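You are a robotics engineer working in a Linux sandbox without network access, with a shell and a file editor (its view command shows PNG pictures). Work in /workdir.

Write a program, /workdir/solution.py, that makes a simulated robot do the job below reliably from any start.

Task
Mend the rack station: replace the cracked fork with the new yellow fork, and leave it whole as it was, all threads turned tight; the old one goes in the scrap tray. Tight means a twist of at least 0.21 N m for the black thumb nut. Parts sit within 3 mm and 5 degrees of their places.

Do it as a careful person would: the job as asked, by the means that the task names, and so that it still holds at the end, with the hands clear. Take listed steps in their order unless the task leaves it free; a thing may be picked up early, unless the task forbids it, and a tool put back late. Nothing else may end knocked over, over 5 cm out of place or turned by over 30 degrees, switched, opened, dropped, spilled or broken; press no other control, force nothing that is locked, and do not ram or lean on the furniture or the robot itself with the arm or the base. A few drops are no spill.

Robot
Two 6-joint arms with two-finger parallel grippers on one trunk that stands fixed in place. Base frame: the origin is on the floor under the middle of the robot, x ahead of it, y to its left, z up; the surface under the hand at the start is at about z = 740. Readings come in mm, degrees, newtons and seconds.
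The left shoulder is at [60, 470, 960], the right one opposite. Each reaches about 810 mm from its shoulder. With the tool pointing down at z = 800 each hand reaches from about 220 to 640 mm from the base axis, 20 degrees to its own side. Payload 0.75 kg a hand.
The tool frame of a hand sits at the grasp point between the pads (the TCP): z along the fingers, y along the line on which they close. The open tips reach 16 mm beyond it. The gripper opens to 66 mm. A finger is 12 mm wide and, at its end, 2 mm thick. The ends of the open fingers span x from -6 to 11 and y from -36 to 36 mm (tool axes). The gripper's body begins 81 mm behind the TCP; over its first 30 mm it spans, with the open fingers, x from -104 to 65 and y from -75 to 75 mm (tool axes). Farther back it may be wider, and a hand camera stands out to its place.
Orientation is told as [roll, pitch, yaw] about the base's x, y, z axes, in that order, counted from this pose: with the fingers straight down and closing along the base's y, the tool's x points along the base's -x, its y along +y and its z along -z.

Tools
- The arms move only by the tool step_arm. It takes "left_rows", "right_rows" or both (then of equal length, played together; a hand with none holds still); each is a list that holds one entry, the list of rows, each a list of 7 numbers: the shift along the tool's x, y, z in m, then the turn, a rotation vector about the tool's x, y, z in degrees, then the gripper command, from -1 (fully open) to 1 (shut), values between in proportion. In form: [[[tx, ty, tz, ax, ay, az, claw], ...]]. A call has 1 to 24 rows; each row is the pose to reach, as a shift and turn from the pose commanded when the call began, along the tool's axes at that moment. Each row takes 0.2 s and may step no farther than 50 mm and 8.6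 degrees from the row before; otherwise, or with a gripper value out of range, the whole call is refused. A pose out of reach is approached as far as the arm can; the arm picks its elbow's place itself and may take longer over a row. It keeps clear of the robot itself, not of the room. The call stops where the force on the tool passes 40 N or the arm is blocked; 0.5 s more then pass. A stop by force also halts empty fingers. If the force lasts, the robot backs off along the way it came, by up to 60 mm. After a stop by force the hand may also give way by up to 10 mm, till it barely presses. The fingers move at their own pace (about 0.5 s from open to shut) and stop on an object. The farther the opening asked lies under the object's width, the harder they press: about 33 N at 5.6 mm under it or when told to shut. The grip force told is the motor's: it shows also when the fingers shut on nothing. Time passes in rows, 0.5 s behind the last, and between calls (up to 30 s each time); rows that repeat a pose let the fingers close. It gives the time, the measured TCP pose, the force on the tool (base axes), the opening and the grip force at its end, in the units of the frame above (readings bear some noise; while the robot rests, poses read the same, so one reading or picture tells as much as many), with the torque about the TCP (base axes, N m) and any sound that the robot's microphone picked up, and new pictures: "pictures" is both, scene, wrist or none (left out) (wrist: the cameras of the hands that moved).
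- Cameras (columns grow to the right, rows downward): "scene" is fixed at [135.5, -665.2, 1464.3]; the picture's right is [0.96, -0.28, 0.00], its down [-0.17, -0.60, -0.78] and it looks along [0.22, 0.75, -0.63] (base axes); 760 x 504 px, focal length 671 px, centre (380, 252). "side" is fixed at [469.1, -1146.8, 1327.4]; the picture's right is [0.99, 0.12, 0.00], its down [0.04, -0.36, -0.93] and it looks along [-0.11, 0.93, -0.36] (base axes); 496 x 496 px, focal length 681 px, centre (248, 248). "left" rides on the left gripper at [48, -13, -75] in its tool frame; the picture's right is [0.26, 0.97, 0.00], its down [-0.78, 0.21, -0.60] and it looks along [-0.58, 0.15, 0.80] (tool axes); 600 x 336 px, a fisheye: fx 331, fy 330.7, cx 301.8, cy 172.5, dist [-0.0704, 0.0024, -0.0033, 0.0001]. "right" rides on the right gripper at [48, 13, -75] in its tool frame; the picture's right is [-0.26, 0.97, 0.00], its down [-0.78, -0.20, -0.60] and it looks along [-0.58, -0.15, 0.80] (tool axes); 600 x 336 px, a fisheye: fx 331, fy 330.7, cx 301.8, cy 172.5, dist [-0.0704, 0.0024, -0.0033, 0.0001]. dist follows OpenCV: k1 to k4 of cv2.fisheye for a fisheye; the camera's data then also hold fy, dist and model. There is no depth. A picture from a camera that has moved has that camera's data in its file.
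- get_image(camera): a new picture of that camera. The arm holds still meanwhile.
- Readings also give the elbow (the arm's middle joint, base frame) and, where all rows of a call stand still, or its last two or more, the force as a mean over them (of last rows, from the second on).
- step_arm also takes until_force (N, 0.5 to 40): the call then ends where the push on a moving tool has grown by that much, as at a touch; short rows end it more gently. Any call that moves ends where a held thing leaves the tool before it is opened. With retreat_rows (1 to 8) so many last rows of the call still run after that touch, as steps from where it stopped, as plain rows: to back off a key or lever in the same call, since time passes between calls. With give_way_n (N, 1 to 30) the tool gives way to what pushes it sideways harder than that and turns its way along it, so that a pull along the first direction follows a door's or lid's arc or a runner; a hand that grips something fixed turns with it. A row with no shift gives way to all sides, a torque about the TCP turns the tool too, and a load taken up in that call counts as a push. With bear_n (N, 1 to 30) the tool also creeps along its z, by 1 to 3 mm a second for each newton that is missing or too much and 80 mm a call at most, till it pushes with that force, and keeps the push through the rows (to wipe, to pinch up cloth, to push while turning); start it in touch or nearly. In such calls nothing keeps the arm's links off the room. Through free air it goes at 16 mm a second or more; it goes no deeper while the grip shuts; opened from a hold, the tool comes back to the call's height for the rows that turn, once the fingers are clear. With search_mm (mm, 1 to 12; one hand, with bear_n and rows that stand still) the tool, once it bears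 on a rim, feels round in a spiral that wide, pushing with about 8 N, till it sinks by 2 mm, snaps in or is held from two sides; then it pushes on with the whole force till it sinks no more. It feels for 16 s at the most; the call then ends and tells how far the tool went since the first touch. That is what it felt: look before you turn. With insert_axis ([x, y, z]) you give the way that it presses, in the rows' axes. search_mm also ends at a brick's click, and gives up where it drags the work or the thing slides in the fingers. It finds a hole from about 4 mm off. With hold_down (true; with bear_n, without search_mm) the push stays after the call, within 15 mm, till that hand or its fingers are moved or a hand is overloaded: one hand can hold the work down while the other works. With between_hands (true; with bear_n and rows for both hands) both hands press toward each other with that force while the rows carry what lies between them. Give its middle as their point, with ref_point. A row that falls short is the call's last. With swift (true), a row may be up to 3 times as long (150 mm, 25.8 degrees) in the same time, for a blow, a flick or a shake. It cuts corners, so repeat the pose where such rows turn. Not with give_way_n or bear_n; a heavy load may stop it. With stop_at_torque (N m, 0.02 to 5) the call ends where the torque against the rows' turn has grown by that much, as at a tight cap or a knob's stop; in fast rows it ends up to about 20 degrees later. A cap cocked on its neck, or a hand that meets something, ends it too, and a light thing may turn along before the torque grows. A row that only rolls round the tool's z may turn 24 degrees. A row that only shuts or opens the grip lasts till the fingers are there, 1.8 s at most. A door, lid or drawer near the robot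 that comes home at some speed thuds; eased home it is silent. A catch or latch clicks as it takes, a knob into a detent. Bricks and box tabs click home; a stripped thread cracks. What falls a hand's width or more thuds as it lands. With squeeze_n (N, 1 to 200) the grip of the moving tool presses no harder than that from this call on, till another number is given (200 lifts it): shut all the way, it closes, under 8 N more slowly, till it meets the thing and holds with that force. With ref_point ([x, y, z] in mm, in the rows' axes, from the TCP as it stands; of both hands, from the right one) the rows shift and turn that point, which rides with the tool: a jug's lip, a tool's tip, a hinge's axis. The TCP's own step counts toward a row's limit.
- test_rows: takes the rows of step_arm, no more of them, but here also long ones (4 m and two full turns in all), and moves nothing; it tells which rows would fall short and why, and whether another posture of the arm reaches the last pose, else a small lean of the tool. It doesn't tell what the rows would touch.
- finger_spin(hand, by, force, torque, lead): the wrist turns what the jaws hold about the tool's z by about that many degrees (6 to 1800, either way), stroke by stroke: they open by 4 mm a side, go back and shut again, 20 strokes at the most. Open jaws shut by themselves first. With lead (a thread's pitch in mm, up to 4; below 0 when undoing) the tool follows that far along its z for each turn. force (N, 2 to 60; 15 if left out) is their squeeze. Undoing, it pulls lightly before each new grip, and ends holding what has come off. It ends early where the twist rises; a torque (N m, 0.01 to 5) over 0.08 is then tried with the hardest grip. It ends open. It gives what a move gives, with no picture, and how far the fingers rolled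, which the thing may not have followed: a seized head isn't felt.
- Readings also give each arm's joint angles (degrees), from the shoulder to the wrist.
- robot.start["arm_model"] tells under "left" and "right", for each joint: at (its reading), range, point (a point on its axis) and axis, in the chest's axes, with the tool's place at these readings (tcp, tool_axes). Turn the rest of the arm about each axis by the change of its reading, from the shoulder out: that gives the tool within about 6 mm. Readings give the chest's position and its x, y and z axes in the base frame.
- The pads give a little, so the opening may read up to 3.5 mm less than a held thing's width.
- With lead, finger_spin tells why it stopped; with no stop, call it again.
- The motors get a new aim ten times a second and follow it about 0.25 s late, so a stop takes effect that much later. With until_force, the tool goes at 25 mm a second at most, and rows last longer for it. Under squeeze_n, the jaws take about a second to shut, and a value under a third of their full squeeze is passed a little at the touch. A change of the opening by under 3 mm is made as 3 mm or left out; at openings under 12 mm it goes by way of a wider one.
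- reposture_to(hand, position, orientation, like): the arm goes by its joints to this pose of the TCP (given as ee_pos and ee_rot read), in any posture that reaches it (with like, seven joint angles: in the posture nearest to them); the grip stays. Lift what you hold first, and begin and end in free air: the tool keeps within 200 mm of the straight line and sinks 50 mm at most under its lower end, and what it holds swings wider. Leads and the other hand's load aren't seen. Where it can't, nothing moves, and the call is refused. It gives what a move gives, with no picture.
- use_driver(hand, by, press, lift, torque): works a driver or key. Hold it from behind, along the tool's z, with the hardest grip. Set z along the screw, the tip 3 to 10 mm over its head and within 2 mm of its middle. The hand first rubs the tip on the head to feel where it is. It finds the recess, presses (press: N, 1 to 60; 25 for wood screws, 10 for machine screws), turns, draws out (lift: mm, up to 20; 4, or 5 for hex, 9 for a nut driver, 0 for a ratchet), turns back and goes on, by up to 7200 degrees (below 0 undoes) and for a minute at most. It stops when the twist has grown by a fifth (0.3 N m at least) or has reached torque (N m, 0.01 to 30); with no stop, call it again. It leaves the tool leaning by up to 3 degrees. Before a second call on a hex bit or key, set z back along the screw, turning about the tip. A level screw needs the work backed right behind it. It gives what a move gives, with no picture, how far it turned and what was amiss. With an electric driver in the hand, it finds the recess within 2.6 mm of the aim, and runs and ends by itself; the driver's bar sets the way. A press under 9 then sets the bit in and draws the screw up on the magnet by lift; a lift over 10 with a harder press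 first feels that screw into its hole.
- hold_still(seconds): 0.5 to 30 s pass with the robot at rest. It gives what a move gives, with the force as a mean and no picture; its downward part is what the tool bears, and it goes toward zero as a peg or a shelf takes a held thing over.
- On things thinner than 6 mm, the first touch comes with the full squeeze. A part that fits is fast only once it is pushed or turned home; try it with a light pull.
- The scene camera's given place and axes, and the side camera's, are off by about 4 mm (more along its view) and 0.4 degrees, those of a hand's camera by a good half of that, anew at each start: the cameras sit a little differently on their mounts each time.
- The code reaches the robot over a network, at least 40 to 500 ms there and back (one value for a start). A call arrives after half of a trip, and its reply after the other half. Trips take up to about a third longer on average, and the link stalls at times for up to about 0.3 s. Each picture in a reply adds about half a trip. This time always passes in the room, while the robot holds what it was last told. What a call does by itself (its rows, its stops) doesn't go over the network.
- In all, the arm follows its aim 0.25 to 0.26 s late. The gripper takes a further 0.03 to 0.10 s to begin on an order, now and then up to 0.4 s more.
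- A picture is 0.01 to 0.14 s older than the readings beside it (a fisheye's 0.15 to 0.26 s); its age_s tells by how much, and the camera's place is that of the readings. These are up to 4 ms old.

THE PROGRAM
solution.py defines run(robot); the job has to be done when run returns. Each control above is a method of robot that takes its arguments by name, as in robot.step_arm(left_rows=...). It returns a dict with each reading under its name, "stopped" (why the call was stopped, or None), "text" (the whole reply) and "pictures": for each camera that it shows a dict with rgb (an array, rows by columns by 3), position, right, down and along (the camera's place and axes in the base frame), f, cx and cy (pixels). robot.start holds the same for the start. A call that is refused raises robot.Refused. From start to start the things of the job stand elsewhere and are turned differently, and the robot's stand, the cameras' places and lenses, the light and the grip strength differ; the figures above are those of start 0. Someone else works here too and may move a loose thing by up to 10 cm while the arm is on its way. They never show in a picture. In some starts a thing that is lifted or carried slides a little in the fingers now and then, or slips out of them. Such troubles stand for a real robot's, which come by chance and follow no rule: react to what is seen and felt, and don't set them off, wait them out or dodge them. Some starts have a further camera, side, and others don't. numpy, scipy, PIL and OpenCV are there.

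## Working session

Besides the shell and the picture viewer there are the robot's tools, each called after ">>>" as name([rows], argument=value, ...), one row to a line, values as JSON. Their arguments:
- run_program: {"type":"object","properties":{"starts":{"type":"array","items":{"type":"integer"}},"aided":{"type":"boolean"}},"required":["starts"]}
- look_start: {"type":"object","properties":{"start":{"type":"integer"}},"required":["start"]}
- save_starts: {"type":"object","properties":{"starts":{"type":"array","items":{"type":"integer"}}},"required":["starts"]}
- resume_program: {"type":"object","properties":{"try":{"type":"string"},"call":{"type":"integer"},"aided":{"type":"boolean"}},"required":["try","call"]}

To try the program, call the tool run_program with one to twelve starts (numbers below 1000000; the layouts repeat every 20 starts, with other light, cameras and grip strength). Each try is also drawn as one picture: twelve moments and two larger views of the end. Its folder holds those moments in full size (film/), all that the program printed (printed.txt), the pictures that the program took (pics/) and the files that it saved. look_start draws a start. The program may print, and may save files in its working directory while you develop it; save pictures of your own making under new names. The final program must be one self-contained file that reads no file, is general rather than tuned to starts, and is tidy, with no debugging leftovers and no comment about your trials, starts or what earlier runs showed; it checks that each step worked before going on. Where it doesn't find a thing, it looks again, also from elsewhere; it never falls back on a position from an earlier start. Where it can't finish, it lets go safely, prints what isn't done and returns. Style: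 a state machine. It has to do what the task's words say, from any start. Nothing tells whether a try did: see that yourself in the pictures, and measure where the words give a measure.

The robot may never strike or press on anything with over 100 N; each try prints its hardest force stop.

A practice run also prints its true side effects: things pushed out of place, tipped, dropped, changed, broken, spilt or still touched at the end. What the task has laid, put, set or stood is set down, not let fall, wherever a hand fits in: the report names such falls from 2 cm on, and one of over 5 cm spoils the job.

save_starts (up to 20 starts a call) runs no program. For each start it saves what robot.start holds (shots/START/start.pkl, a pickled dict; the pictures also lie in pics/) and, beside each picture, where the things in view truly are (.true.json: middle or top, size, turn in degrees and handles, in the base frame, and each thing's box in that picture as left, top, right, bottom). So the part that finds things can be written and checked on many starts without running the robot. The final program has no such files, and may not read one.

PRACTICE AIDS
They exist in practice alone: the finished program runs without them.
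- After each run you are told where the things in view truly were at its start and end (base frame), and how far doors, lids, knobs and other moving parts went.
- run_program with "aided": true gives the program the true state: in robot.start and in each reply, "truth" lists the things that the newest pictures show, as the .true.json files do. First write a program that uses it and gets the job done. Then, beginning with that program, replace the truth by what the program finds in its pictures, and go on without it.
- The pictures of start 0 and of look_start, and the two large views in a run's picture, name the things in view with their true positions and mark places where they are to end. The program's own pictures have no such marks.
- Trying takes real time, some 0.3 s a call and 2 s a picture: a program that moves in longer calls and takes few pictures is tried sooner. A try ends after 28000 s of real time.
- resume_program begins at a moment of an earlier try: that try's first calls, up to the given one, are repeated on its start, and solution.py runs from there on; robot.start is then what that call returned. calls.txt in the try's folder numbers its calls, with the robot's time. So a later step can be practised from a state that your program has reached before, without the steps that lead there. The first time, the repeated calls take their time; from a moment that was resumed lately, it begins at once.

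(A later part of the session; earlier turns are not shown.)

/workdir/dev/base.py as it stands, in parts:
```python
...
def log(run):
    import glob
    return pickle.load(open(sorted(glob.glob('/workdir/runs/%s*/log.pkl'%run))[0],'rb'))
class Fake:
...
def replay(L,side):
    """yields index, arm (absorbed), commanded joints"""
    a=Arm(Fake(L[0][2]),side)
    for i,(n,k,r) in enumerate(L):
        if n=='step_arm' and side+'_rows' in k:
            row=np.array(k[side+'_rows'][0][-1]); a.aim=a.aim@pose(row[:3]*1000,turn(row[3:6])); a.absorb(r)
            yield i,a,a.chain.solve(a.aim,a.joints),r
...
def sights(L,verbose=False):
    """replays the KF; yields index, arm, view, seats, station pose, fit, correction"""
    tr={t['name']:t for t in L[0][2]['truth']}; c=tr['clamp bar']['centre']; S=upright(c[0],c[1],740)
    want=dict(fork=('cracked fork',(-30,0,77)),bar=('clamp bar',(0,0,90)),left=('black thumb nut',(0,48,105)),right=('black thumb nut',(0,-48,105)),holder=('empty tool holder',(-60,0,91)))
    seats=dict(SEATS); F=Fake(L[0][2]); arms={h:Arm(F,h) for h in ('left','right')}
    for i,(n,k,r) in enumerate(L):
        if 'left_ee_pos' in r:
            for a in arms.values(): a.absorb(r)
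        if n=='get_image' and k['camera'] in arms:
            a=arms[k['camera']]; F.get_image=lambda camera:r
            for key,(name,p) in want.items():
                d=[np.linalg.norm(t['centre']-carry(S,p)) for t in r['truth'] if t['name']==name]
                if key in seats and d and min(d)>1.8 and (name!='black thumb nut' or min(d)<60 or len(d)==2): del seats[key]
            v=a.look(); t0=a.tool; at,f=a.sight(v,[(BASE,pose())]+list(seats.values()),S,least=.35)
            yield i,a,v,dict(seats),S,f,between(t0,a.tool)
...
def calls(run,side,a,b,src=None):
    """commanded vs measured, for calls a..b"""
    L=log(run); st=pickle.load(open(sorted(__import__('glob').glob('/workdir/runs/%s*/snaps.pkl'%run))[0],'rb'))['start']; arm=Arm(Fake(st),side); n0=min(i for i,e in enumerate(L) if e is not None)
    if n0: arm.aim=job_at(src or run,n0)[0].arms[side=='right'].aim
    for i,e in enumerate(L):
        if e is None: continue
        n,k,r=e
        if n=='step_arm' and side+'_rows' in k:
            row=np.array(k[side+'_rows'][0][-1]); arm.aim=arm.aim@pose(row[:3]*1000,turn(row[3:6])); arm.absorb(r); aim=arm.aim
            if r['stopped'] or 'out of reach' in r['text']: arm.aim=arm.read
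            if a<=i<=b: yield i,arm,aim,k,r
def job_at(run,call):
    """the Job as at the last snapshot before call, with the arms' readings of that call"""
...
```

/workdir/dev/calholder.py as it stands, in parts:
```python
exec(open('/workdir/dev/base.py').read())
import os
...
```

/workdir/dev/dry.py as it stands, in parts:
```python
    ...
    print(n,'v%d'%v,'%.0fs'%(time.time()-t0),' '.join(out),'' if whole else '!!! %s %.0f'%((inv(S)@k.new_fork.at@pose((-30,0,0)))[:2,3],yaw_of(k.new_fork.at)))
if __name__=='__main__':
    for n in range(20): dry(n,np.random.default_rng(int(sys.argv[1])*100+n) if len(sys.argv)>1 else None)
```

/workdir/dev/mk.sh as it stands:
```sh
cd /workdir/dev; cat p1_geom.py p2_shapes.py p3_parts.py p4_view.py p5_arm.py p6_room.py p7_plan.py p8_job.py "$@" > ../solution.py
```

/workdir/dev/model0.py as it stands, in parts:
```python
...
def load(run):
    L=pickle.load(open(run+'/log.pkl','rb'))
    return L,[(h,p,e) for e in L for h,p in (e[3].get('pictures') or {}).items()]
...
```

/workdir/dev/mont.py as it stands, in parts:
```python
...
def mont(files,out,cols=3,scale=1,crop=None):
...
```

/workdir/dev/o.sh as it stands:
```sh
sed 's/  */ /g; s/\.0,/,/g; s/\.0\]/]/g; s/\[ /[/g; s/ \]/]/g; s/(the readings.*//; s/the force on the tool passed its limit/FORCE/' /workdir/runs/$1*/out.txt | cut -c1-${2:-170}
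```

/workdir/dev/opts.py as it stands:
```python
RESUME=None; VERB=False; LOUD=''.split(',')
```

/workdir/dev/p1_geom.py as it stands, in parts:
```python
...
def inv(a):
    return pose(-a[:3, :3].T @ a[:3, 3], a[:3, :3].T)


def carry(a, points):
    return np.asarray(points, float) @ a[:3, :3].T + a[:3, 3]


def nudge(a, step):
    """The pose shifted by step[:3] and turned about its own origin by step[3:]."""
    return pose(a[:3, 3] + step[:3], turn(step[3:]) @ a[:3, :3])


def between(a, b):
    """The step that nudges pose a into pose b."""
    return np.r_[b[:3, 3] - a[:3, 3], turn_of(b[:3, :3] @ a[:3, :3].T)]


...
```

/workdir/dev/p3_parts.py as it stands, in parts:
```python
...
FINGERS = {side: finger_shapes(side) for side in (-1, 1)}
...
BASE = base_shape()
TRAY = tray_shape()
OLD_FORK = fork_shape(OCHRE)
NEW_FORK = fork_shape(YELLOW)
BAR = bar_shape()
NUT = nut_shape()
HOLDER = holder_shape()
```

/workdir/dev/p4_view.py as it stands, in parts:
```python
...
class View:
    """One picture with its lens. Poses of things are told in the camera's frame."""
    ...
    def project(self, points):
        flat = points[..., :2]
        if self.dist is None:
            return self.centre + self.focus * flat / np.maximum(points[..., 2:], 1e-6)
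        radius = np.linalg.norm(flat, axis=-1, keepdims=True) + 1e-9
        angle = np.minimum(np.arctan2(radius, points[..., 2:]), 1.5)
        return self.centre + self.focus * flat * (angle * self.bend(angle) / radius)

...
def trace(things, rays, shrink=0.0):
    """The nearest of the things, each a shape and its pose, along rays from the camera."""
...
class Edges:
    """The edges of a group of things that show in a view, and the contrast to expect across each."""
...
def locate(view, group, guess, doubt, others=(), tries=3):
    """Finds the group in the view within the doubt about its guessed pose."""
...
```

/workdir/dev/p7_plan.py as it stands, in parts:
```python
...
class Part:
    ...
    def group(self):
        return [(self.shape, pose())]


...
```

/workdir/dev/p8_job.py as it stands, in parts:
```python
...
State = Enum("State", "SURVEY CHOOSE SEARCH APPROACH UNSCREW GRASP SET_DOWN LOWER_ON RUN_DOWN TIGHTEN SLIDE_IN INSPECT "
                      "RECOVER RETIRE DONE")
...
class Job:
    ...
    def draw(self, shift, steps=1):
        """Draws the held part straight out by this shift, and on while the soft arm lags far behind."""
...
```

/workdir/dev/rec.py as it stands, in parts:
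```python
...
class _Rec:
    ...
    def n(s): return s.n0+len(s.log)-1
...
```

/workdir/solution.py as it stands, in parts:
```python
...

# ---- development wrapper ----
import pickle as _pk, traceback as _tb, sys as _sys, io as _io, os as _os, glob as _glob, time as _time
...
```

>>> run_program(starts=[0,2,3,4,6,7], aided=true)

```text
start 0: the program ran to its end; ended at 1318 s after 589 calls; force stops 0; side effects: none; picture: runs/033_start0/film.png
truly, at the start (base frame, mm): yellow fork middle [335.0, 98.0, 747.0], turned 46.0 degrees; clamp bar middle [455.0, -10.0, 830.0], turned -90.0 degrees; empty tool holder middle [395.0, -10.0, 831.0], turned -90.0 degrees; black thumb nut middle [455.0, 38.0, 845.0], turned -90.0 degrees; black thumb nut middle [455.0, -58.0, 845.0], turned -90.0 degrees; cracked fork middle [425.0, -10.0, 817.0], turned -90.0 degrees; fork scrap top [440.0, -210.0, 744.0], turned -90.0 degrees; scrap tray middle [440.0, -210.0, 752.0], turned -90.0 degrees; flange disc middle [355.0, -380.0, 744.0], turned -90.0 degrees; long sanding strip middle [460.0, -380.0, 763.0], turned 0.0 degrees; rack station leaflet middle [637.0, -10.0, 873.0], turned -90.0 degrees; long sanding strip middle [460.0, -418.0, 763.0], turned 0.0 degrees
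truly, at the end (base frame, mm): yellow fork middle [425.0, -9.0, 817.0], turned -90.0 degrees; clamp bar middle [456.0, -11.0, 830.0], turned -90.0 degrees; empty tool holder middle [396.0, -9.0, 831.0], turned -88.0 degrees; black thumb nut middle [455.0, 38.0, 846.0], turned -101.0 degrees; black thumb nut middle [455.0, -58.0, 845.0], turned 11.0 degrees; cracked fork middle [438.0, -209.0, 751.0], turned -89.0 degrees; fork scrap top [440.0, -210.0, 744.0], turned -90.0 degrees; flange disc middle [355.0, -380.0, 744.0], turned -90.0 degrees; flange disc middle [355.0, -470.0, 744.0], turned -90.0 degrees; long sanding strip middle [460.0, -380.0, 763.0], turned 0.0 degrees; long sanding strip middle [460.0, -418.0, 763.0], turned 0.0 degrees; scrap tray middle [440.0, -210.0, 752.0], turned -90.0 degrees; slotted hub middle [345.0, -560.0, 758.0], turned -90.0 degrees; long sanding strip middle [460.0, -456.0, 763.0], turned 0.0 degrees; long sanding strip middle [460.0, -494.0, 763.0], turned 0.0 degrees; long strip rack middle [460.0, -475.0, 747.0], turned -90.0 degrees
set_down: the clamp bar is not where it was
approach: the clamp bar is not where it was

start 2: the program ran to its end; ended at 1059 s after 543 calls; force stops 0; side effects: none; picture: runs/033_start2/film.png
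truly, at the start (base frame, mm): yellow fork middle [291.0, -58.0, 747.0], turned -166.0 degrees; clamp bar middle [455.0, 40.0, 830.0], turned -90.0 degrees; empty tool holder middle [395.0, 40.0, 831.0], turned -90.0 degrees; black thumb nut middle [455.0, 88.0, 845.0], turned -90.0 degrees; black thumb nut middle [455.0, -8.0, 845.0], turned -90.0 degrees; cracked fork middle [425.0, 40.0, 817.0], turned -90.0 degrees; fork scrap top [440.0, -160.0, 744.0], turned -90.0 degrees; rack station leaflet middle [638.0, 57.0, 873.0], turned -90.0 degrees; scrap tray middle [440.0, -160.0, 752.0], turned -90.0 degrees; flange disc middle [355.0, -330.0, 744.0], turned -90.0 degrees; long sanding strip middle [460.0, -330.0, 763.0], turned 0.0 degrees
truly, at the end (base frame, mm): yellow fork middle [425.0, 40.0, 817.0], turned -90.0 degrees; clamp bar middle [455.0, 39.0, 830.0], turned -90.0 degrees; empty tool holder middle [396.0, 40.0, 831.0], turned -90.0 degrees; black thumb nut middle [455.0, 88.0, 845.0], turned -57.0 degrees; black thumb nut middle [455.0, -8.0, 846.0], turned 83.0 degrees; cracked fork middle [435.0, -157.0, 751.0], turned -89.0 degrees; fork scrap top [440.0, -160.0, 744.0], turned -90.0 degrees; flange disc middle [355.0, -330.0, 744.0], turned -90.0 degrees; flange disc middle [355.0, -420.0, 744.0], turned -90.0 degrees; slotted hub middle [345.0, -510.0, 758.0], turned -90.0 degrees; long sanding strip middle [460.0, -330.0, 763.0], turned 0.0 degrees; long sanding strip middle [460.0, -368.0, 763.0], turned 0.0 degrees; long sanding strip middle [460.0, -406.0, 763.0], turned 0.0 degrees; long sanding strip middle [460.0, -444.0, 763.0], turned 0.0 degrees; long strip rack middle [460.0, -425.0, 747.0], turned -90.0 degrees; scrap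 tray middle [440.0, -160.0, 752.0], turned -90.0 degrees

start 3: the program ran to its end; ended at 697 s after 338 calls; force stops 0; side effects: none; picture: runs/033_start3/film.png
truly, at the start (base frame, mm): yellow fork middle [359.0, 84.0, 747.0], turned -91.0 degrees; clamp bar middle [455.0, -60.0, 830.0], turned -90.0 degrees; empty tool holder middle [395.0, -60.0, 831.0], turned -90.0 degrees; black thumb nut middle [455.0, -12.0, 845.0], turned -90.0 degrees; black thumb nut middle [455.0, -108.0, 845.0], turned -90.0 degrees; cracked fork middle [425.0, -60.0, 817.0], turned -90.0 degrees; fork scrap top [440.0, -260.0, 744.0], turned -90.0 degrees; scrap tray middle [440.0, -260.0, 752.0], turned -90.0 degrees; long sanding strip middle [460.0, -430.0, 763.0], turned 0.0 degrees; flange disc middle [355.0, -430.0, 744.0], turned -90.0 degrees; long sanding strip middle [460.0, -468.0, 763.0], turned 0.0 degrees; long sanding strip middle [460.0, -506.0, 763.0], turned 0.0 degrees; rack station leaflet middle [637.0, -60.0, 873.0], turned -90.0 degrees; flange disc middle [355.0, -520.0, 744.0], turned -90.0 degrees; long strip rack middle [460.0, -525.0, 747.0], turned -90.0 degrees; long sanding strip middle [460.0, -544.0, 763.0], turned 0.0 degrees
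truly, at the end (base frame, mm): yellow fork middle [425.0, -60.0, 817.0], turned -90.0 degrees; clamp bar middle [456.0, -61.0, 830.0], turned -90.0 degrees; empty tool holder middle [260.0, -344.0, 802.0], turned -89.0 degrees; black thumb nut middle [455.0, -12.0, 853.0], turned -6.0 degrees; black thumb nut middle [364.0, -150.0, 749.0], turned -48.0 degrees; cracked fork middle [445.0, -259.0, 751.0], turned -89.0 degrees; fork scrap top [440.0, -260.0, 744.0], turned -90.0 degrees; rack station leaflet middle [637.0, -60.0, 873.0], turned -90.0 degrees; scrap tray middle [440.0, -260.0, 752.0], turned -90.0 degrees; long sanding strip middle [460.0, -430.0, 763.0], turned 0.0 degrees
Traceback (most recent call last):
  File "solution.py", line 1855, in run
    REC=_Rec(robot,robot.start); JOB=Job(REC); JOB.run()
                                               ~~~~~~~^^
  File "solution.py", line 1267, in run
    state = getattr(self, state.name.lower())()
  File "solution.py", line 1772, in <lambda>
    old=getattr(cls,name); setattr(cls,name,lambda *a,**k:f(old,*a,**k))
                                                          ~^^^^^^^^^^^^
  File "solution.py", line 1832, in _
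    try: r=old(J)
           ~~~^^^
  File "solution.py", line 1475, in choose
    self.move.part.at = self.move.start
                        ^^^^^^^^^^^^^^^
AttributeError: 'NoneType' object has no attribute 'start'

start 4: the program ran to its end; ended at 537 s after 243 calls; force stops 0; side effects: none; picture: runs/033_start4/film.png
truly, at the start (base frame, mm): yellow fork middle [355.0, 196.0, 747.0], turned 100.0 degrees; clamp bar middle [405.0, -10.0, 830.0], turned -90.0 degrees; empty tool holder middle [345.0, -10.0, 831.0], turned -90.0 degrees; black thumb nut middle [405.0, 38.0, 845.0], turned -90.0 degrees; black thumb nut middle [405.0, -58.0, 845.0], turned -90.0 degrees; cracked fork middle [375.0, -10.0, 817.0], turned -90.0 degrees; fork scrap top [390.0, -210.0, 744.0], turned -90.0 degrees; scrap tray middle [390.0, -210.0, 752.0], turned -90.0 degrees; rack station leaflet middle [587.0, -10.0, 873.0], turned -90.0 degrees; long sanding strip middle [410.0, -380.0, 763.0], turned 0.0 degrees; flange disc middle [305.0, -380.0, 744.0], turned -90.0 degrees; long sanding strip middle [410.0, -418.0, 763.0], turned 0.0 degrees; long sanding strip middle [410.0, -456.0, 763.0], turned 0.0 degrees; flange disc middle [305.0, -470.0, 744.0], turned -90.0 degrees
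truly, at the end (base frame, mm): yellow fork middle [355.0, 196.0, 747.0], turned 100.0 degrees; clamp bar middle [274.0, 142.0, 746.0], turned -75.0 degrees; empty tool holder middle [225.0, -295.0, 802.0], turned -90.0 degrees; black thumb nut middle [436.0, 139.0, 749.0], turned -34.0 degrees; black thumb nut middle [286.0, -115.0, 749.0], turned -41.0 degrees; cracked fork middle [397.0, -210.0, 751.0], turned -92.0 degrees; fork scrap top [390.0, -210.0, 744.0], turned -90.0 degrees; flange disc middle [305.0, -380.0, 744.0], turned -90.0 degrees; flange disc middle [305.0, -470.0, 744.0], turned -90.0 degrees; long sanding strip middle [410.0, -380.0, 763.0], turned 0.0 degrees; long sanding strip middle [410.0, -418.0, 763.0], turned 0.0 degrees; long sanding strip middle [410.0, -456.0, 763.0], turned 0.0 degrees; scrap tray middle [390.0, -210.0, 752.0], turned -90.0 degrees; slotted hub middle [295.0, -560.0, 758.0], turned -90.0 degrees; long sanding strip middle [410.0, -494.0, 763.0], turned 0.0 degrees; long strip rack middle [410.0, -475.0, 747.0], turned -90.0 degrees
approach: the yellow fork is not where it was
approach: the yellow fork is not where it was
approach: the yellow fork is not where it was

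start 6: the program ran to its end; ended at 1274 s after 531 calls; force stops 0; side effects: none; picture: runs/033_start6/film.png
truly, at the start (base frame, mm): yellow fork middle [417.0, 292.0, 747.0], turned -12.0 degrees; clamp bar middle [455.0, 90.0, 830.0], turned -90.0 degrees; empty tool holder middle [395.0, 90.0, 831.0], turned -90.0 degrees; black thumb nut middle [455.0, 138.0, 845.0], turned -90.0 degrees; black thumb nut middle [455.0, 42.0, 845.0], turned -90.0 degrees; cracked fork middle [425.0, 90.0, 817.0], turned -90.0 degrees; fork scrap top [440.0, -110.0, 744.0], turned -90.0 degrees; rack station leaflet middle [637.0, 90.0, 873.0], turned -90.0 degrees; scrap tray middle [440.0, -110.0, 752.0], turned -90.0 degrees; flange disc middle [355.0, -280.0, 744.0], turned -90.0 degrees; long sanding strip middle [460.0, -280.0, 763.0], turned 0.0 degrees; long sanding strip middle [460.0, -318.0, 763.0], turned 0.0 degrees
truly, at the end (base frame, mm): yellow fork middle [425.0, 90.0, 817.0], turned -90.0 degrees; clamp bar middle [456.0, 91.0, 830.0], turned -90.0 degrees; empty tool holder middle [396.0, 90.0, 831.0], turned -89.0 degrees; black thumb nut middle [455.0, 138.0, 845.0], turned 24.0 degrees; black thumb nut middle [455.0, 42.0, 846.0], turned -11.0 degrees; cracked fork middle [437.0, -112.0, 751.0], turned -90.0 degrees; fork scrap top [440.0, -110.0, 744.0], turned -90.0 degrees; flange disc middle [355.0, -370.0, 744.0], turned -90.0 degrees; flange disc middle [355.0, -280.0, 744.0], turned -90.0 degrees; slotted hub middle [345.0, -460.0, 758.0], turned -90.0 degrees; long sanding strip middle [460.0, -318.0, 763.0], turned 0.0 degrees; long sanding strip middle [460.0, -356.0, 763.0], turned 0.0 degrees; long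 sanding strip middle [460.0, -280.0, 763.0], turned 0.0 degrees; long sanding strip middle [460.0, -394.0, 763.0], turned 0.0 degrees; long sanding strip middle [460.0, -432.0, 763.0], turned 0.0 degrees; long strip rack middle [460.0, -375.0, 747.0], turned -90.0 degrees

start 7: the program ran to its end; ended at 1216 s after 551 calls; force stops 0; side effects: none; picture: runs/033_start7/film.png
truly, at the start (base frame, mm): yellow fork middle [398.0, 127.0, 747.0], turned -159.0 degrees; clamp bar middle [455.0, -60.0, 830.0], turned -90.0 degrees; empty tool holder middle [395.0, -60.0, 831.0], turned -90.0 degrees; black thumb nut middle [455.0, -12.0, 845.0], turned -90.0 degrees; black thumb nut middle [455.0, -108.0, 845.0], turned -90.0 degrees; cracked fork middle [425.0, -60.0, 817.0], turned -90.0 degrees; fork scrap top [351.0, -102.0, 744.0], turned -177.0 degrees; scrap tray middle [351.0, -102.0, 752.0], turned -177.0 degrees; rack station leaflet middle [606.0, -107.0, 873.0], turned -89.0 degrees; flange disc middle [355.0, -430.0, 744.0], turned -90.0 degrees; long sanding strip middle [460.0, -430.0, 763.0], turned 0.0 degrees
truly, at the end (base frame, mm): yellow fork middle [425.0, -61.0, 817.0], turned -89.0 degrees; clamp bar middle [456.0, -61.0, 830.0], turned -90.0 degrees; empty tool holder middle [396.0, -61.0, 831.0], turned -88.0 degrees; black thumb nut middle [455.0, -12.0, 845.0], turned 55.0 degrees; black thumb nut middle [455.0, -108.0, 846.0], turned -11.0 degrees; cracked fork middle [350.0, -105.0, 751.0], turned -165.0 degrees; fork scrap top [350.0, -102.0, 744.0], turned -177.0 degrees; flange disc middle [355.0, -430.0, 744.0], turned -90.0 degrees; long sanding strip middle [460.0, -430.0, 763.0], turned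 0.0 degrees; flange disc middle [355.0, -520.0, 744.0], turned -90.0 degrees; scrap tray middle [350.0, -102.0, 752.0], turned -177.0 degrees; long sanding strip middle [460.0, -468.0, 763.0], turned 0.0 degrees; long sanding strip middle [460.0, -506.0, 763.0], turned 0.0 degrees; slotted hub middle [345.0, -610.0, 758.0], turned -90.0 degrees; long sanding strip middle [460.0, -544.0, 763.0], turned 0.0 degrees; long strip rack middle [460.0, -525.0, 747.0], turned -90.0 degrees
approach: the fingers don't get around the left nut
```

```bash
cd /workdir; for s in 0 3 4 7; do echo "--- $s"; sh dev/o.sh 033_start$s 130 | grep -v -e 'torque grew' -e '^[0-9]* [A-Z_]*$' | awk 'NR>6'; done
```

```text
--- 0
104 == the left nut left grip [] ~2 599 SEAT -> TABLE [19.6 134.4] t=229
118 settle 5 [-0.6 0.1 -2.9 0.1 0.2 0.1]
159 held 0.77 57 [-0.3 -0.1 0.8 0.1 -2.3 0.] true-belief [1 0 0] yaw 0 tilt 1/2
170 == the clamp bar left grip [4] ~28 560 SEAT -> TABLE [-23.9 180.9] t=383
184 settle 5 [-0.5 1.9 -2.4 0.3 0.1 -0.]
201 bar 0.42 190 None 
201 SETBACK Setback('the clamp bar is not where it was')
206 pick bar 0.36 (array([340.2, -35.]), 58)
207 pick bar 0.63 (array([436.9, 163.7]), 167)
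207 truth []
207 == the cracked fork right grip [0] ~20 557 SEAT -> TRAY [11.4 -204.8] t=460
219 settle 4 [0.2 0.7 0.4 -0. 0. 0.]
227 tray 1.00 12 [-0.1 3.7 0.1] 
235 == the yellow fork left grip [5] ~20 667 TABLE -> TABLE [-170.8 41.1] t=523
239 new 0.49 115 [0.4 0.5 -0.2] 
241 new 0.40 181 [-0.4 0.1 0.] 
259 == the yellow fork right grip [0] ~20 557 TABLE -> SEAT [0. 0.] t=570
287 placed [0.5 0.4 0. -0. -0. 0.2] true-belief [-1 1 0] yaw -0 tilt 0/0
287 == the clamp bar left grip [4] ~28 560 TABLE -> SEAT [0. 0.] t=632
293 bar 0.41 160 None 
293 SETBACK Setback('the clamp bar is not where it was')
297 pick bar 0.37 (array([336. , -44.8]), 58)
298 pick bar 0.12 (array([493.7, -269.9]), 88)
299 pick bar 0.00 None
301 pick bar 0.00 None
304 pick bar 0.00 None
307 pick bar 0.60 (array([437. , 163.8]), 167)
310 pick bar 0.01 (array([478.6, -311.4]), 130)
311 truth []
311 == the clamp bar left grip [4] ~28 560 TABLE -> SEAT [0. 0.] t=691
315 bar 0.43 160 [0. -0.1 -0.3] 
317 bar 0.36 215 [-0.1 -0.1 0.5] 
319 bar 0.41 275 [0.3 -0.2 -0.1] 
336 placed [1.2 -0.4 0. -0. -0. 0.] true-belief [0 -1 0] yaw -0 tilt 0/0
336 == the left nut left grip [3] ~24 519 TABLE -> SEAT [0. 48.] t=740
352 see l 0.35 377 [0. 0. 0. 0. 0. 0.]
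354 see l 0.27 334 [0. 0. 0. 0. 0. 0.]
357 see l 0.31 331 [0. 0. 0. 0. 0. 0.]
360 held 0.81 64 [0.1 0.1 0.6 -0.2 2.2 0.1] true-belief [0 -1 0] yaw 0 tilt 2/1
360 see l 0.26 325 [0. 0. 0. 0. 0. 0.]
362 see l 0.26 321 [0. 0. 0. 0. 0. 0.]
365 see l 0.34 323 [0. 0. 0. 0. 0. 0.]
370 see l 0.30 251 [0. 0. 0. 0. 0. 0.]
370 placed [-0.1 0.3 8. -0. -0. -0.] true-belief [0 0 0] yaw 0 tilt 0/0
370 == the left nut left grip [] ~0 605 SEAT -> SEAT [0. 48.] t=804
392 see l 0.40 320 [0. 0. 0. 0. 0. 0.]
407 == the right nut right grip [2] ~24 500 TABLE -> SEAT [0. -48.] t=884
431 placed [-0.3 -0.6 8. 0. -0. -0.] true-belief [0 1 0] yaw 0 tilt 0/0
431 == the right nut right grip [] ~0 585 SEAT -> SEAT [0. -48.] t=927
482 == the left nut left grip [] ~0 605 SEAT -> SEAT [0. 48.] t=1047
494 settle 4 [-0.5 0.5 -0.9 0.1 0.2 0.]
500 settle 4 [-0.1 -0.1 -0.2 0.2 0.2 0.1]
505 see l 0.40 325 [0. 0. 0. 0. 0. 0.]
523 == the right nut right grip [] ~0 585 SEAT -> SEAT [0. -48.] t=1161
542 == the tool holder right grip [2] ~20 506 TABLE -> SEAT [-60. 0.] t=1195
550 holder 0.49 280 [-0. 0. -0.] 
554 holder 0.42 258 [-0.3 -0. 0.] 
558 held 0.49 266 [-4. -0.4 1.4 0.4 -3.5 -0.1] true-belief [0 0 0] yaw 0 tilt 1/3
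587 placed [0.8 0.4 -0. 0. 0. 0.] true-belief [0 1 2] yaw 2 tilt 0/0
589 END t=1318 setbacks 2
--- 3
179 == the clamp bar left grip [4] ~28 590 SEAT -> TABLE [30.2 165.] t=404
193 settle 5 [-0.1 0.3 0.1 0.1 0.1 -0.1]
208 == the cracked fork right grip [0] ~20 521 SEAT -> TRAY [19.2 -196.2] t=466
226 tray 1.00 36 [-0. -4.8 0.8] 
234 == the yellow fork left grip [4] ~32 601 TABLE -> TABLE [-119.9 59.3] t=511
248 see l 0.35 157 [0. 0. 0. 0. 0. 0.]
256 == the yellow fork right grip [0] ~20 521 TABLE -> SEAT [0. 0.] t=546
282 placed [0.1 0.4 0. -0. 0. 0.5] true-belief [0 0 0] yaw -0 tilt 0/0
282 == the clamp bar left grip [4] ~28 590 TABLE -> SEAT [0. 0.] t=595
312 placed [0.7 -0.4 0. -0. -0. 0.1] true-belief [0 -1 0] yaw -0 tilt 0/0
312 == the left nut right grip [2] ~24 533 TABLE -> SEAT [0. 48.] t=650
338 placed [-0.6 0. 8. 0. -0. 0.] true-belief [1 0 0] yaw 0 tilt 0/0
338 SETBACK AttributeError("'NoneType' object has no attribute 'start'")
338 Traceback (most recent call last):
 File "solution.py", line 1855, in run
 REC=_Rec(robot,robot.start); JOB=Job(REC); JOB.run()
 ~~~~~~~^^
 File "solution.py", line 1267, in run
 state = getattr(self, state.name.lower())()
 File "solution.py", line 1772, in <lambda>
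 old=getattr(cls,name); setattr(cls,name,lambda *a,**k:f(old,*a,**k))
 ~^^^^^^^^^^^^
 File "solution.py", line 1832, in _
 try: r=old(J)
 ~~~^^^
 File "solution.py", line 1475, in choose
 self.move.part.at = self.move.start
 ^^^^^^^^^^^^^^^
AttributeError: 'NoneType' object has no attribute 'start'

--- 4
170 == the clamp bar right grip [5] ~28 507 SEAT -> TABLE [-134.7 150.3] t=381
185 see r 0.31 349 [0. 0. 0. 0. 0. 0.]
185 bar 0.37 178 [0.7 0.2 0.2] 
198 bar 0.56 195 [-0.2 3.1 0.2] 
198 == the cracked fork right grip [0] ~20 537 SEAT -> TRAY [21.8 -201.5] t=439
222 == the yellow fork left grip [0] ~20 543 TABLE -> SEAT [0. 0.] t=484
227 new 0.10 134 None 
227 SETBACK Setback('the yellow fork is not where it was')
231 pick new 0.76 (array([324.4, 197.8]), -170)
231 truth []
231 == the yellow fork left grip [0] ~20 543 TABLE -> SEAT [0. 0.] t=505
234 new 0.23 135 None 
234 SETBACK Setback('the yellow fork is not where it was')
238 pick new 0.76 (array([324.4, 197.8]), -170)
238 truth []
238 == the yellow fork left grip [0] ~20 543 TABLE -> SEAT [0. 0.] t=521
242 new 0.12 136 None 
242 SETBACK Setback('the yellow fork is not where it was')
243 END t=536 setbacks 3
--- 7
114 == the left nut right grip [] ~4 590 SEAT -> TABLE [-15.8 -179.9] t=249
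137 settle 4 [0.6 -1. -1.7 -0.3 0. -0.]
167 held 0.70 61 [-0.3 -0.5 -0.8 0.1 2.3 0.] true-belief [0 0 1] yaw 0 tilt 6/4
178 nut 0.47 85 [0.3 -0.4 -0.] 
178 == the clamp bar left grip [4] ~28 591 SEAT -> TABLE [30.8 179.9] t=393
193 bar 0.43 172 [-0. 0. 0.1] 
199 see l 0.39 115 [0. 0. 0. 0. 0. 0.]
206 == the cracked fork right grip [0] ~20 508 SEAT -> TRAY [-94.9 -72.4] t=451
234 == the yellow fork left grip [4] ~32 606 TABLE -> SEAT [0. 0.] t=509
253 see l 0.36 99 [0. 0. 0. 0. 0. 0.]
256 see l 0.30 84 [0. 0. 0. 0. 0. 0.]
261 placed [0.5 -0.3 0. -0. -0. 0.3] true-belief [0 -1 0] yaw 1 tilt 0/0
261 == the clamp bar left grip [4] ~28 591 TABLE -> SEAT [0. 0.] t=566
268 bar 0.50 218 [-0.1 -0.6 0.2] 
286 placed [0.9 -0.2 0. -0. 0. -0.] true-belief [0 -1 0] yaw 0 tilt 0/0
286 == the left nut right grip [2] ~24 520 TABLE -> SEAT [0. 48.] t=615
304 see r 0.30 174 [0. 0. 0. 0. 0. 0.]
307 see r 0.32 172 [0. 0. 0. 0. 0. 0.]
310 see r 0.39 156 [0. 0. 0. 0. 0. 0.]
315 placed [-0.5 0.2 8. -0. -0. 0.] true-belief [0 0 0] yaw 0 tilt 0/0
315 == the left nut right grip [] ~4 590 SEAT -> SEAT [0. 48.] t=669
362 == the right nut right grip [2] ~24 454 TABLE -> SEAT [-0. -48.] t=783
379 see r 0.40 335 [0. 0. 0. 0. 0. 0.]
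382 see r 0.38 288 [0. 0. 0. 0. 0. 0.]
387 see r 0.34 263 [0. 0. 0. 0. 0. 0.]
387 placed [-0.1 0.1 8. -0. -0. -0.] true-belief [0 0 0] yaw 0 tilt 0/0
387 == the right nut right grip [] ~0 538 SEAT -> SEAT [-0. -48.] t=830
436 == the left nut right grip [] ~4 592 SEAT -> SEAT [0. 48.] t=942
447 settle 4 [0.1 -0.1 1.4 -0.1 -0. -0.1]
469 == the right nut right grip [] ~0 538 SEAT -> SEAT [-0. -48.] t=1026
496 == the tool holder right grip [0] ~0 531 TABLE -> SEAT [-60. 0.] t=1070
503 holder 0.41 252 [0.2 -0.1 0.] 
506 holder 0.43 231 [-0.5 0.2 0.] 
517 settle 4 [0.6 0.2 0.8 0. -0.3 0.3]
540 settle 4 [-0.8 -1. 0.1 -0. 0.2 -0.1]
549 placed [0.6 -0.7 0. -0. -0. 0.] true-belief [0 0 1] yaw 2 tilt 0/0
551 END t=1215 setbacks 1
```

```bash
cd /workdir && ls runs/033_start4 && cat > dev/ov.py <<'E'
# ov.py RUN cols scale call[:name]... : replays from the snapshot before and draws guess (red) and fit (green)
import sys; exec(open('/workdir/dev/base.py').read())
class Done(BaseException): pass
def fits_at(run,call):
    import glob
    old=pickle.load(open(sorted(glob.glob('/workdir/runs/%s*/snaps.pkl'%run))[0],'rb')); k=max(c for c in old['snaps'] if c<call)
    J,st=job_at(run,k); L=log(run); n=[k]; F=J.robot; F.Refused=Done; got=[]
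    def nxt(name):
        def f(**kw):
            n[0]+=1
            if n[0]>call: raise Done()
            assert L[n[0]][0]==name,('desync',n[0]); return L[n[0]][2]
        return f
    F.get_image=nxt('get_image'); F.step_arm=nxt('step_arm')
    g=globals(); keep=g['locate']
    def loc(view,group,guess,doubt,others=(),**kw):
        r=keep(view,group,guess,doubt,others,**kw)
        if n[0]==call: got.append(dict(view=view,group=group,guess=guess,doubt=doubt,others=others,fit=r,name={BASE:'base',NUT:'nut',BAR:'bar',OLD_FORK:'old',NEW_FORK:'new',HOLDER:'holder',TRAY:'tray'}[group[0][0]]))
        return r
    g['locate']=loc
    try:
        state=State[st]
        while True: state=getattr(J,state.name.lower())()
    except (Done,Setback): pass
    g['locate']=keep
    return got
def overlay(d,sc=1.5):
    v=d['view']; it=[]
    for at,col in ((d['guess'],(255,0,0)),(d['fit'].at,(0,255,0))):
        E=Edges(v,d['group'],at,d['others']); it.append((v.project(carry(at,E.points)),col))
    im=draw(v,it,sc); cv2.putText(im,'%s %.2f'%(d['name'],d['fit'].score),(3,18),0,.6,(0,255,0),2); return im
if __name__=='__main__':
    ims=[]
    for a in sys.argv[3:]:
        run,call,nm=a.split(':'); ds=[d for d in fits_at(run,int(call)) if d['name']==nm]; d=max(ds,key=lambda d:d['fit'].score)
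        ims.append(overlay(d,float(sys.argv[2]))); print(a,d['fit'].score,np.sqrt(np.diag(d['doubt'])),between(d['guess'],d['fit'].at))
    mont(ims,'v/m.png',int(sys.argv[1]))
E
python3 dev/ov.py 2 1.4 033_start4:227:new 033_start0:293:bar 033_start0:360:base 033_start7:304:base
```

```text
calls.txt
film
film.png
ground.png
log.pkl
out.txt
pics
printed.txt
snaps.pkl
solution.py
033_start4:227:new 0.10403533884050965 [6.03 3.5  5.13 0.7  4.99 3.32] [-0.25 -1.56 -2.47  0.08 -0.64  0.4 ]
033_start0:293:bar 0.4135520502587214 [5.98 2.72 5.51 0.84 5.38 2.56] [ 0.44  0.07  0.17  0.03 -0.31  0.15]
033_start0:360:base 0.26242644905178086 [1.48 1.23 1.31 0.41 0.42 0.42] [-0.46 -0.61 -0.27 -0.04  0.02 -0.17]
033_start7:304:base 0.30381361282550845 [0.83 0.69 1.31 0.4  0.41 0.34] [-0.15  0.04  0.16 -0.01  0.02 -0.06]
```

View /workdir/v/m.png

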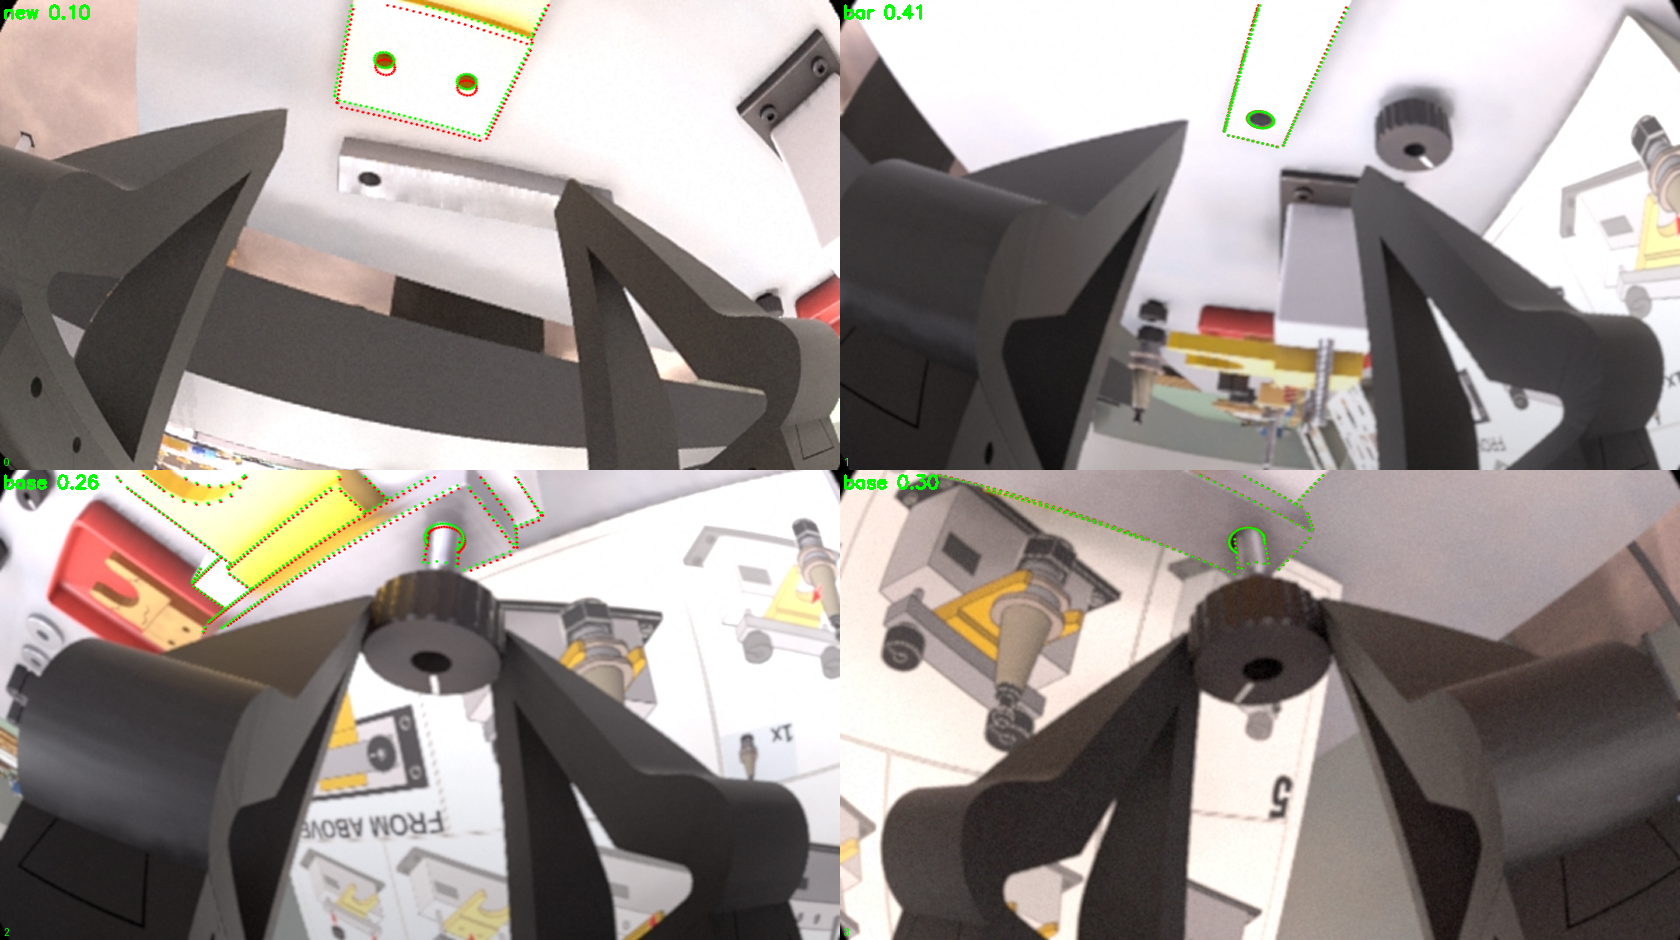

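```bash
cd /workdir && cat > dev/mkset.py <<'E'
# replays whole runs with their own solution.py and stores every locate call: sets/RUN.pkl
import sys,pickle,glob,os,numpy as np
run=sys.argv[1]; d=glob.glob('/workdir/runs/%s*'%run)[0]; src=open(d+'/solution.py').read(); g={'__name__':'x'}
import types; m=types.ModuleType('x'); sys.modules['x']=m; g=m.__dict__
exec(src[:src.index('# ---- development wrapper')],g)
L=pickle.load(open(d+'/log.pkl','rb')); n=[0]; out=[]
class Done(BaseException): pass
class F:
    start=L[0][2]; Refused=Done
    def __getattr__(s,name):
        def f(**k):
            n[0]+=1
            if n[0]>=len(L) or L[n[0]][0]!=name: raise Done()
            return L[n[0]][2]
        return f
NM={g[k]:k for k in('BASE','NUT','BAR','OLD_FORK','NEW_FORK','HOLDER','TRAY')}
for s,(a,b) in g['FINGERS'].items(): NM[a]=(s,0); NM[b]=(s,1)
V=g['View']; init=V.__init__
def vi(s,p): init(s,p); s.call=n[0]
V.__init__=vi; keep=g['locate']
def loc(view,group,guess,doubt,others=(),**kw):
    r=keep(view,group,guess,doubt,others,**kw); fr=sys._getframe(1); who=fr.f_code.co_name
    if who=='sight': who=fr.f_back.f_code.co_name
    e=lambda G:[(NM[s],a) for s,a in G]; cam=None
    if 'tool' in fr.f_locals: cam=fr.f_locals['tool']@fr.f_locals['self'].mount
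    out.append(dict(run=run,call=view.call,who=who,group=e(group),guess=guess,doubt=doubt,others=e(others),blockers=e(view.blockers),at=r.at,score=r.score,count=r.count,cam=cam)); return r
g['locate']=loc
try: g['Job'](F()).run()
except (Done,Exception) as e: print('end',repr(e))
os.makedirs('/workdir/sets',exist_ok=True); pickle.dump(out,open('/workdir/sets/%s.pkl'%run,'wb')); print(run,n[0],len(L),len(out))
E
export OMP_NUM_THREADS=1; time (echo 033_start0 033_start2 033_start3 033_start4 033_start6 033_start7 | xargs -n1 -P2 python3 dev/mkset.py)
```

```text
033_start2 543 544 281
set_down: the clamp bar is not where it was
approach: the clamp bar is not where it was
033_start0 589 590 365
end AttributeError("'NoneType' object has no attribute 'start'")
033_start3 338 339 203
approach: the yellow fork is not where it was
approach: the yellow fork is not where it was
approach: the yellow fork is not where it was
033_start4 243 244 145
033_start6 531 532 299
approach: the fingers don't get around the left nut
033_start7 551 552 274
real	2m29.159s
user	4m36.263s
sys	0m2.550s
```

```bash
cd /workdir && cat > dev/evalset.py <<'E'
import sys,glob,multiprocessing as mp,collections,os
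exec(open('/workdir/dev/base.py').read())
cv2.setNumThreads(1)
if len(sys.argv)>1 and sys.argv[1]!='-': exec(open(sys.argv[1]).read())
def G(g): return [(FINGERS[k[0]][k[1]] if isinstance(k,tuple) else globals()[k],a) for k,a in g]
PIC={}
def view_of(d):
    if d['run'] not in PIC: PIC[d['run']]={i:list(e[2]['pictures'].values())[0] for i,e in enumerate(log(d['run'])) if e and e[0]=='get_image'}
    v=View(PIC[d['run']][d['call']]); v.blockers=G(d['blockers']); return v
def items():
    D=[d for f in sorted(glob.glob('/workdir/sets/*.pkl')) for d in pickle.load(open(f,'rb')) if d['call']>0]
    out=[]; rng=np.random.default_rng(0)
    for i,d in enumerate(D):
        nm=d['group'][0][0]
        if d['who']=='confirm' and d['count']>=20:
            out.append(('pos',nm,d,d['guess']))
            if np.trace(d['doubt'][:3,:3])>50 and nm!='TRAY':
                for k in range(2):
                    a=rng.uniform(0,7); r=rng.uniform(30,70); W=d['cam']@d['guess']
                    out.append(('neg',nm,d,inv(d['cam'])@nudge(W,np.r_[r*np.cos(a),r*np.sin(a),0,0,0,rng.uniform(-40,40)])))
        elif d['who']=='look' and d['count']>=30 and (d['score']<.45 or i%6==0): out.append(('pos',nm,d,d['guess']))
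        elif d['who']=='<genexpr>' and i%4==0: out.append(('held',nm,d,d['guess']))
    return out
def one(it):
    kind,nm,d,guess=it; f=locate(view_of(d),G(d['group']),guess,d['doubt'],G(d['others']))
    return kind,nm,f.score,f.count,np.linalg.norm(between(f.at,d['at'])[:3]),d['run'],d['call'],d['score']
if __name__=='__main__':
    I=items()
    with mp.Pool(2) as p: R=p.map(one,I,chunksize=40)
    pickle.dump(R,open('/tmp/R.pkl','wb'))
    for key in sorted({r[:2] for r in R},key=lambda k:k[::-1]):
        r=[x for x in R if x[:2]==key and x[3]>=(30 if key[0]=='neg' else 0)]; s=np.array([x[2] for x in r]); e=np.array([x[4] for x in r])
        if key[0]=='neg': print('%-9s neg  n=%3d  50/90/97/max'%(key[1],len(r)),np.percentile(s,[50,90,97,100]),[(x[5][-2:],x[6],x[3]) for x in sorted(r,key=lambda x:-x[2])[:2]])
        else: print('%-9s %-4s n=%3d  min/3/10/50 '%(key[1],key[0],len(r)),np.percentile(s,[0,3,10,50]),'dev',np.percentile(e,[90,100]),[(x[5][-2:],x[6]) for x in sorted(r,key=lambda x:x[2])[:2]])
E
export OMP_NUM_THREADS=1; time python3 dev/evalset.py
```

```text
BAR       held n= 16  min/3/10/50  [0.5  0.53 0.58 0.69] dev [0. 0.] [('t0', 195), ('t3', 198)]
BAR       neg  n= 43  50/90/97/max [0.06 0.24 0.33 0.35] [('t3', 292, 152), ('t7', 266, 169)]
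BAR       pos  n= 38  min/3/10/50  [0.36 0.37 0.42 0.57] dev [0. 0.] [('t0', 317), ('t4', 185)]
BASE      pos  n=145  min/3/10/50  [0.26 0.3  0.39 0.6 ] dev [0. 0.] [('t0', 360), ('t0', 362)]
HOLDER    held n= 14  min/3/10/50  [0.27 0.32 0.4  0.47] dev [0. 0.] [('t6', 32), ('t7', 32)]
HOLDER    neg  n= 28  50/90/97/max [0.02 0.14 0.16 0.17] [('t6', 503, 281), ('t7', 499, 267)]
HOLDER    pos  n= 32  min/3/10/50  [0.41 0.42 0.44 0.55] dev [0. 0.] [('t7', 503), ('t0', 554)]
NEW_FORK  held n= 12  min/3/10/50  [0.47 0.5  0.56 0.77] dev [0. 0.] [('t0', 252), ('t0', 254)]
NEW_FORK  neg  n= 50  50/90/97/max [0.04 0.25 0.32 0.9 ] [('t3', 265, 207), ('t0', 266, 127)]
NEW_FORK  pos  n= 38  min/3/10/50  [0.1  0.14 0.46 0.84] dev [0. 0.] [('t4', 227), ('t4', 242)]
NUT       held n= 34  min/3/10/50  [0.17 0.42 0.53 0.76] dev [0. 0.] [('t3', 166), ('t7', 167)]
NUT       neg  n= 57  50/90/97/max [0.07 0.36 0.71 0.73] [('t3', 179, 32), ('t7', 178, 55)]
NUT       pos  n= 57  min/3/10/50  [0.47 0.52 0.58 0.73] dev [0. 0.] [('t7', 178), ('t7', 98)]
OLD_FORK  held n= 12  min/3/10/50  [0.58 0.59 0.63 0.67] dev [0. 0.] [('t7', 222), ('t3', 226)]
OLD_FORK  neg  n= 20  50/90/97/max [0.03 0.1  0.2  0.23] [('t2', 231, 225), ('t6', 223, 149)]
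OLD_FORK  pos  n= 17  min/3/10/50  [0.55 0.59 0.63 0.69] dev [0. 0.] [('t7', 220), ('t7', 234)]
TRAY      pos  n=  2  min/3/10/50  [0.98 0.98 0.98 0.99] dev [0. 0.] [('t7', 226), ('t3', 226)]
real	0m47.735s
user	1m27.988s
sys	0m4.762s
```

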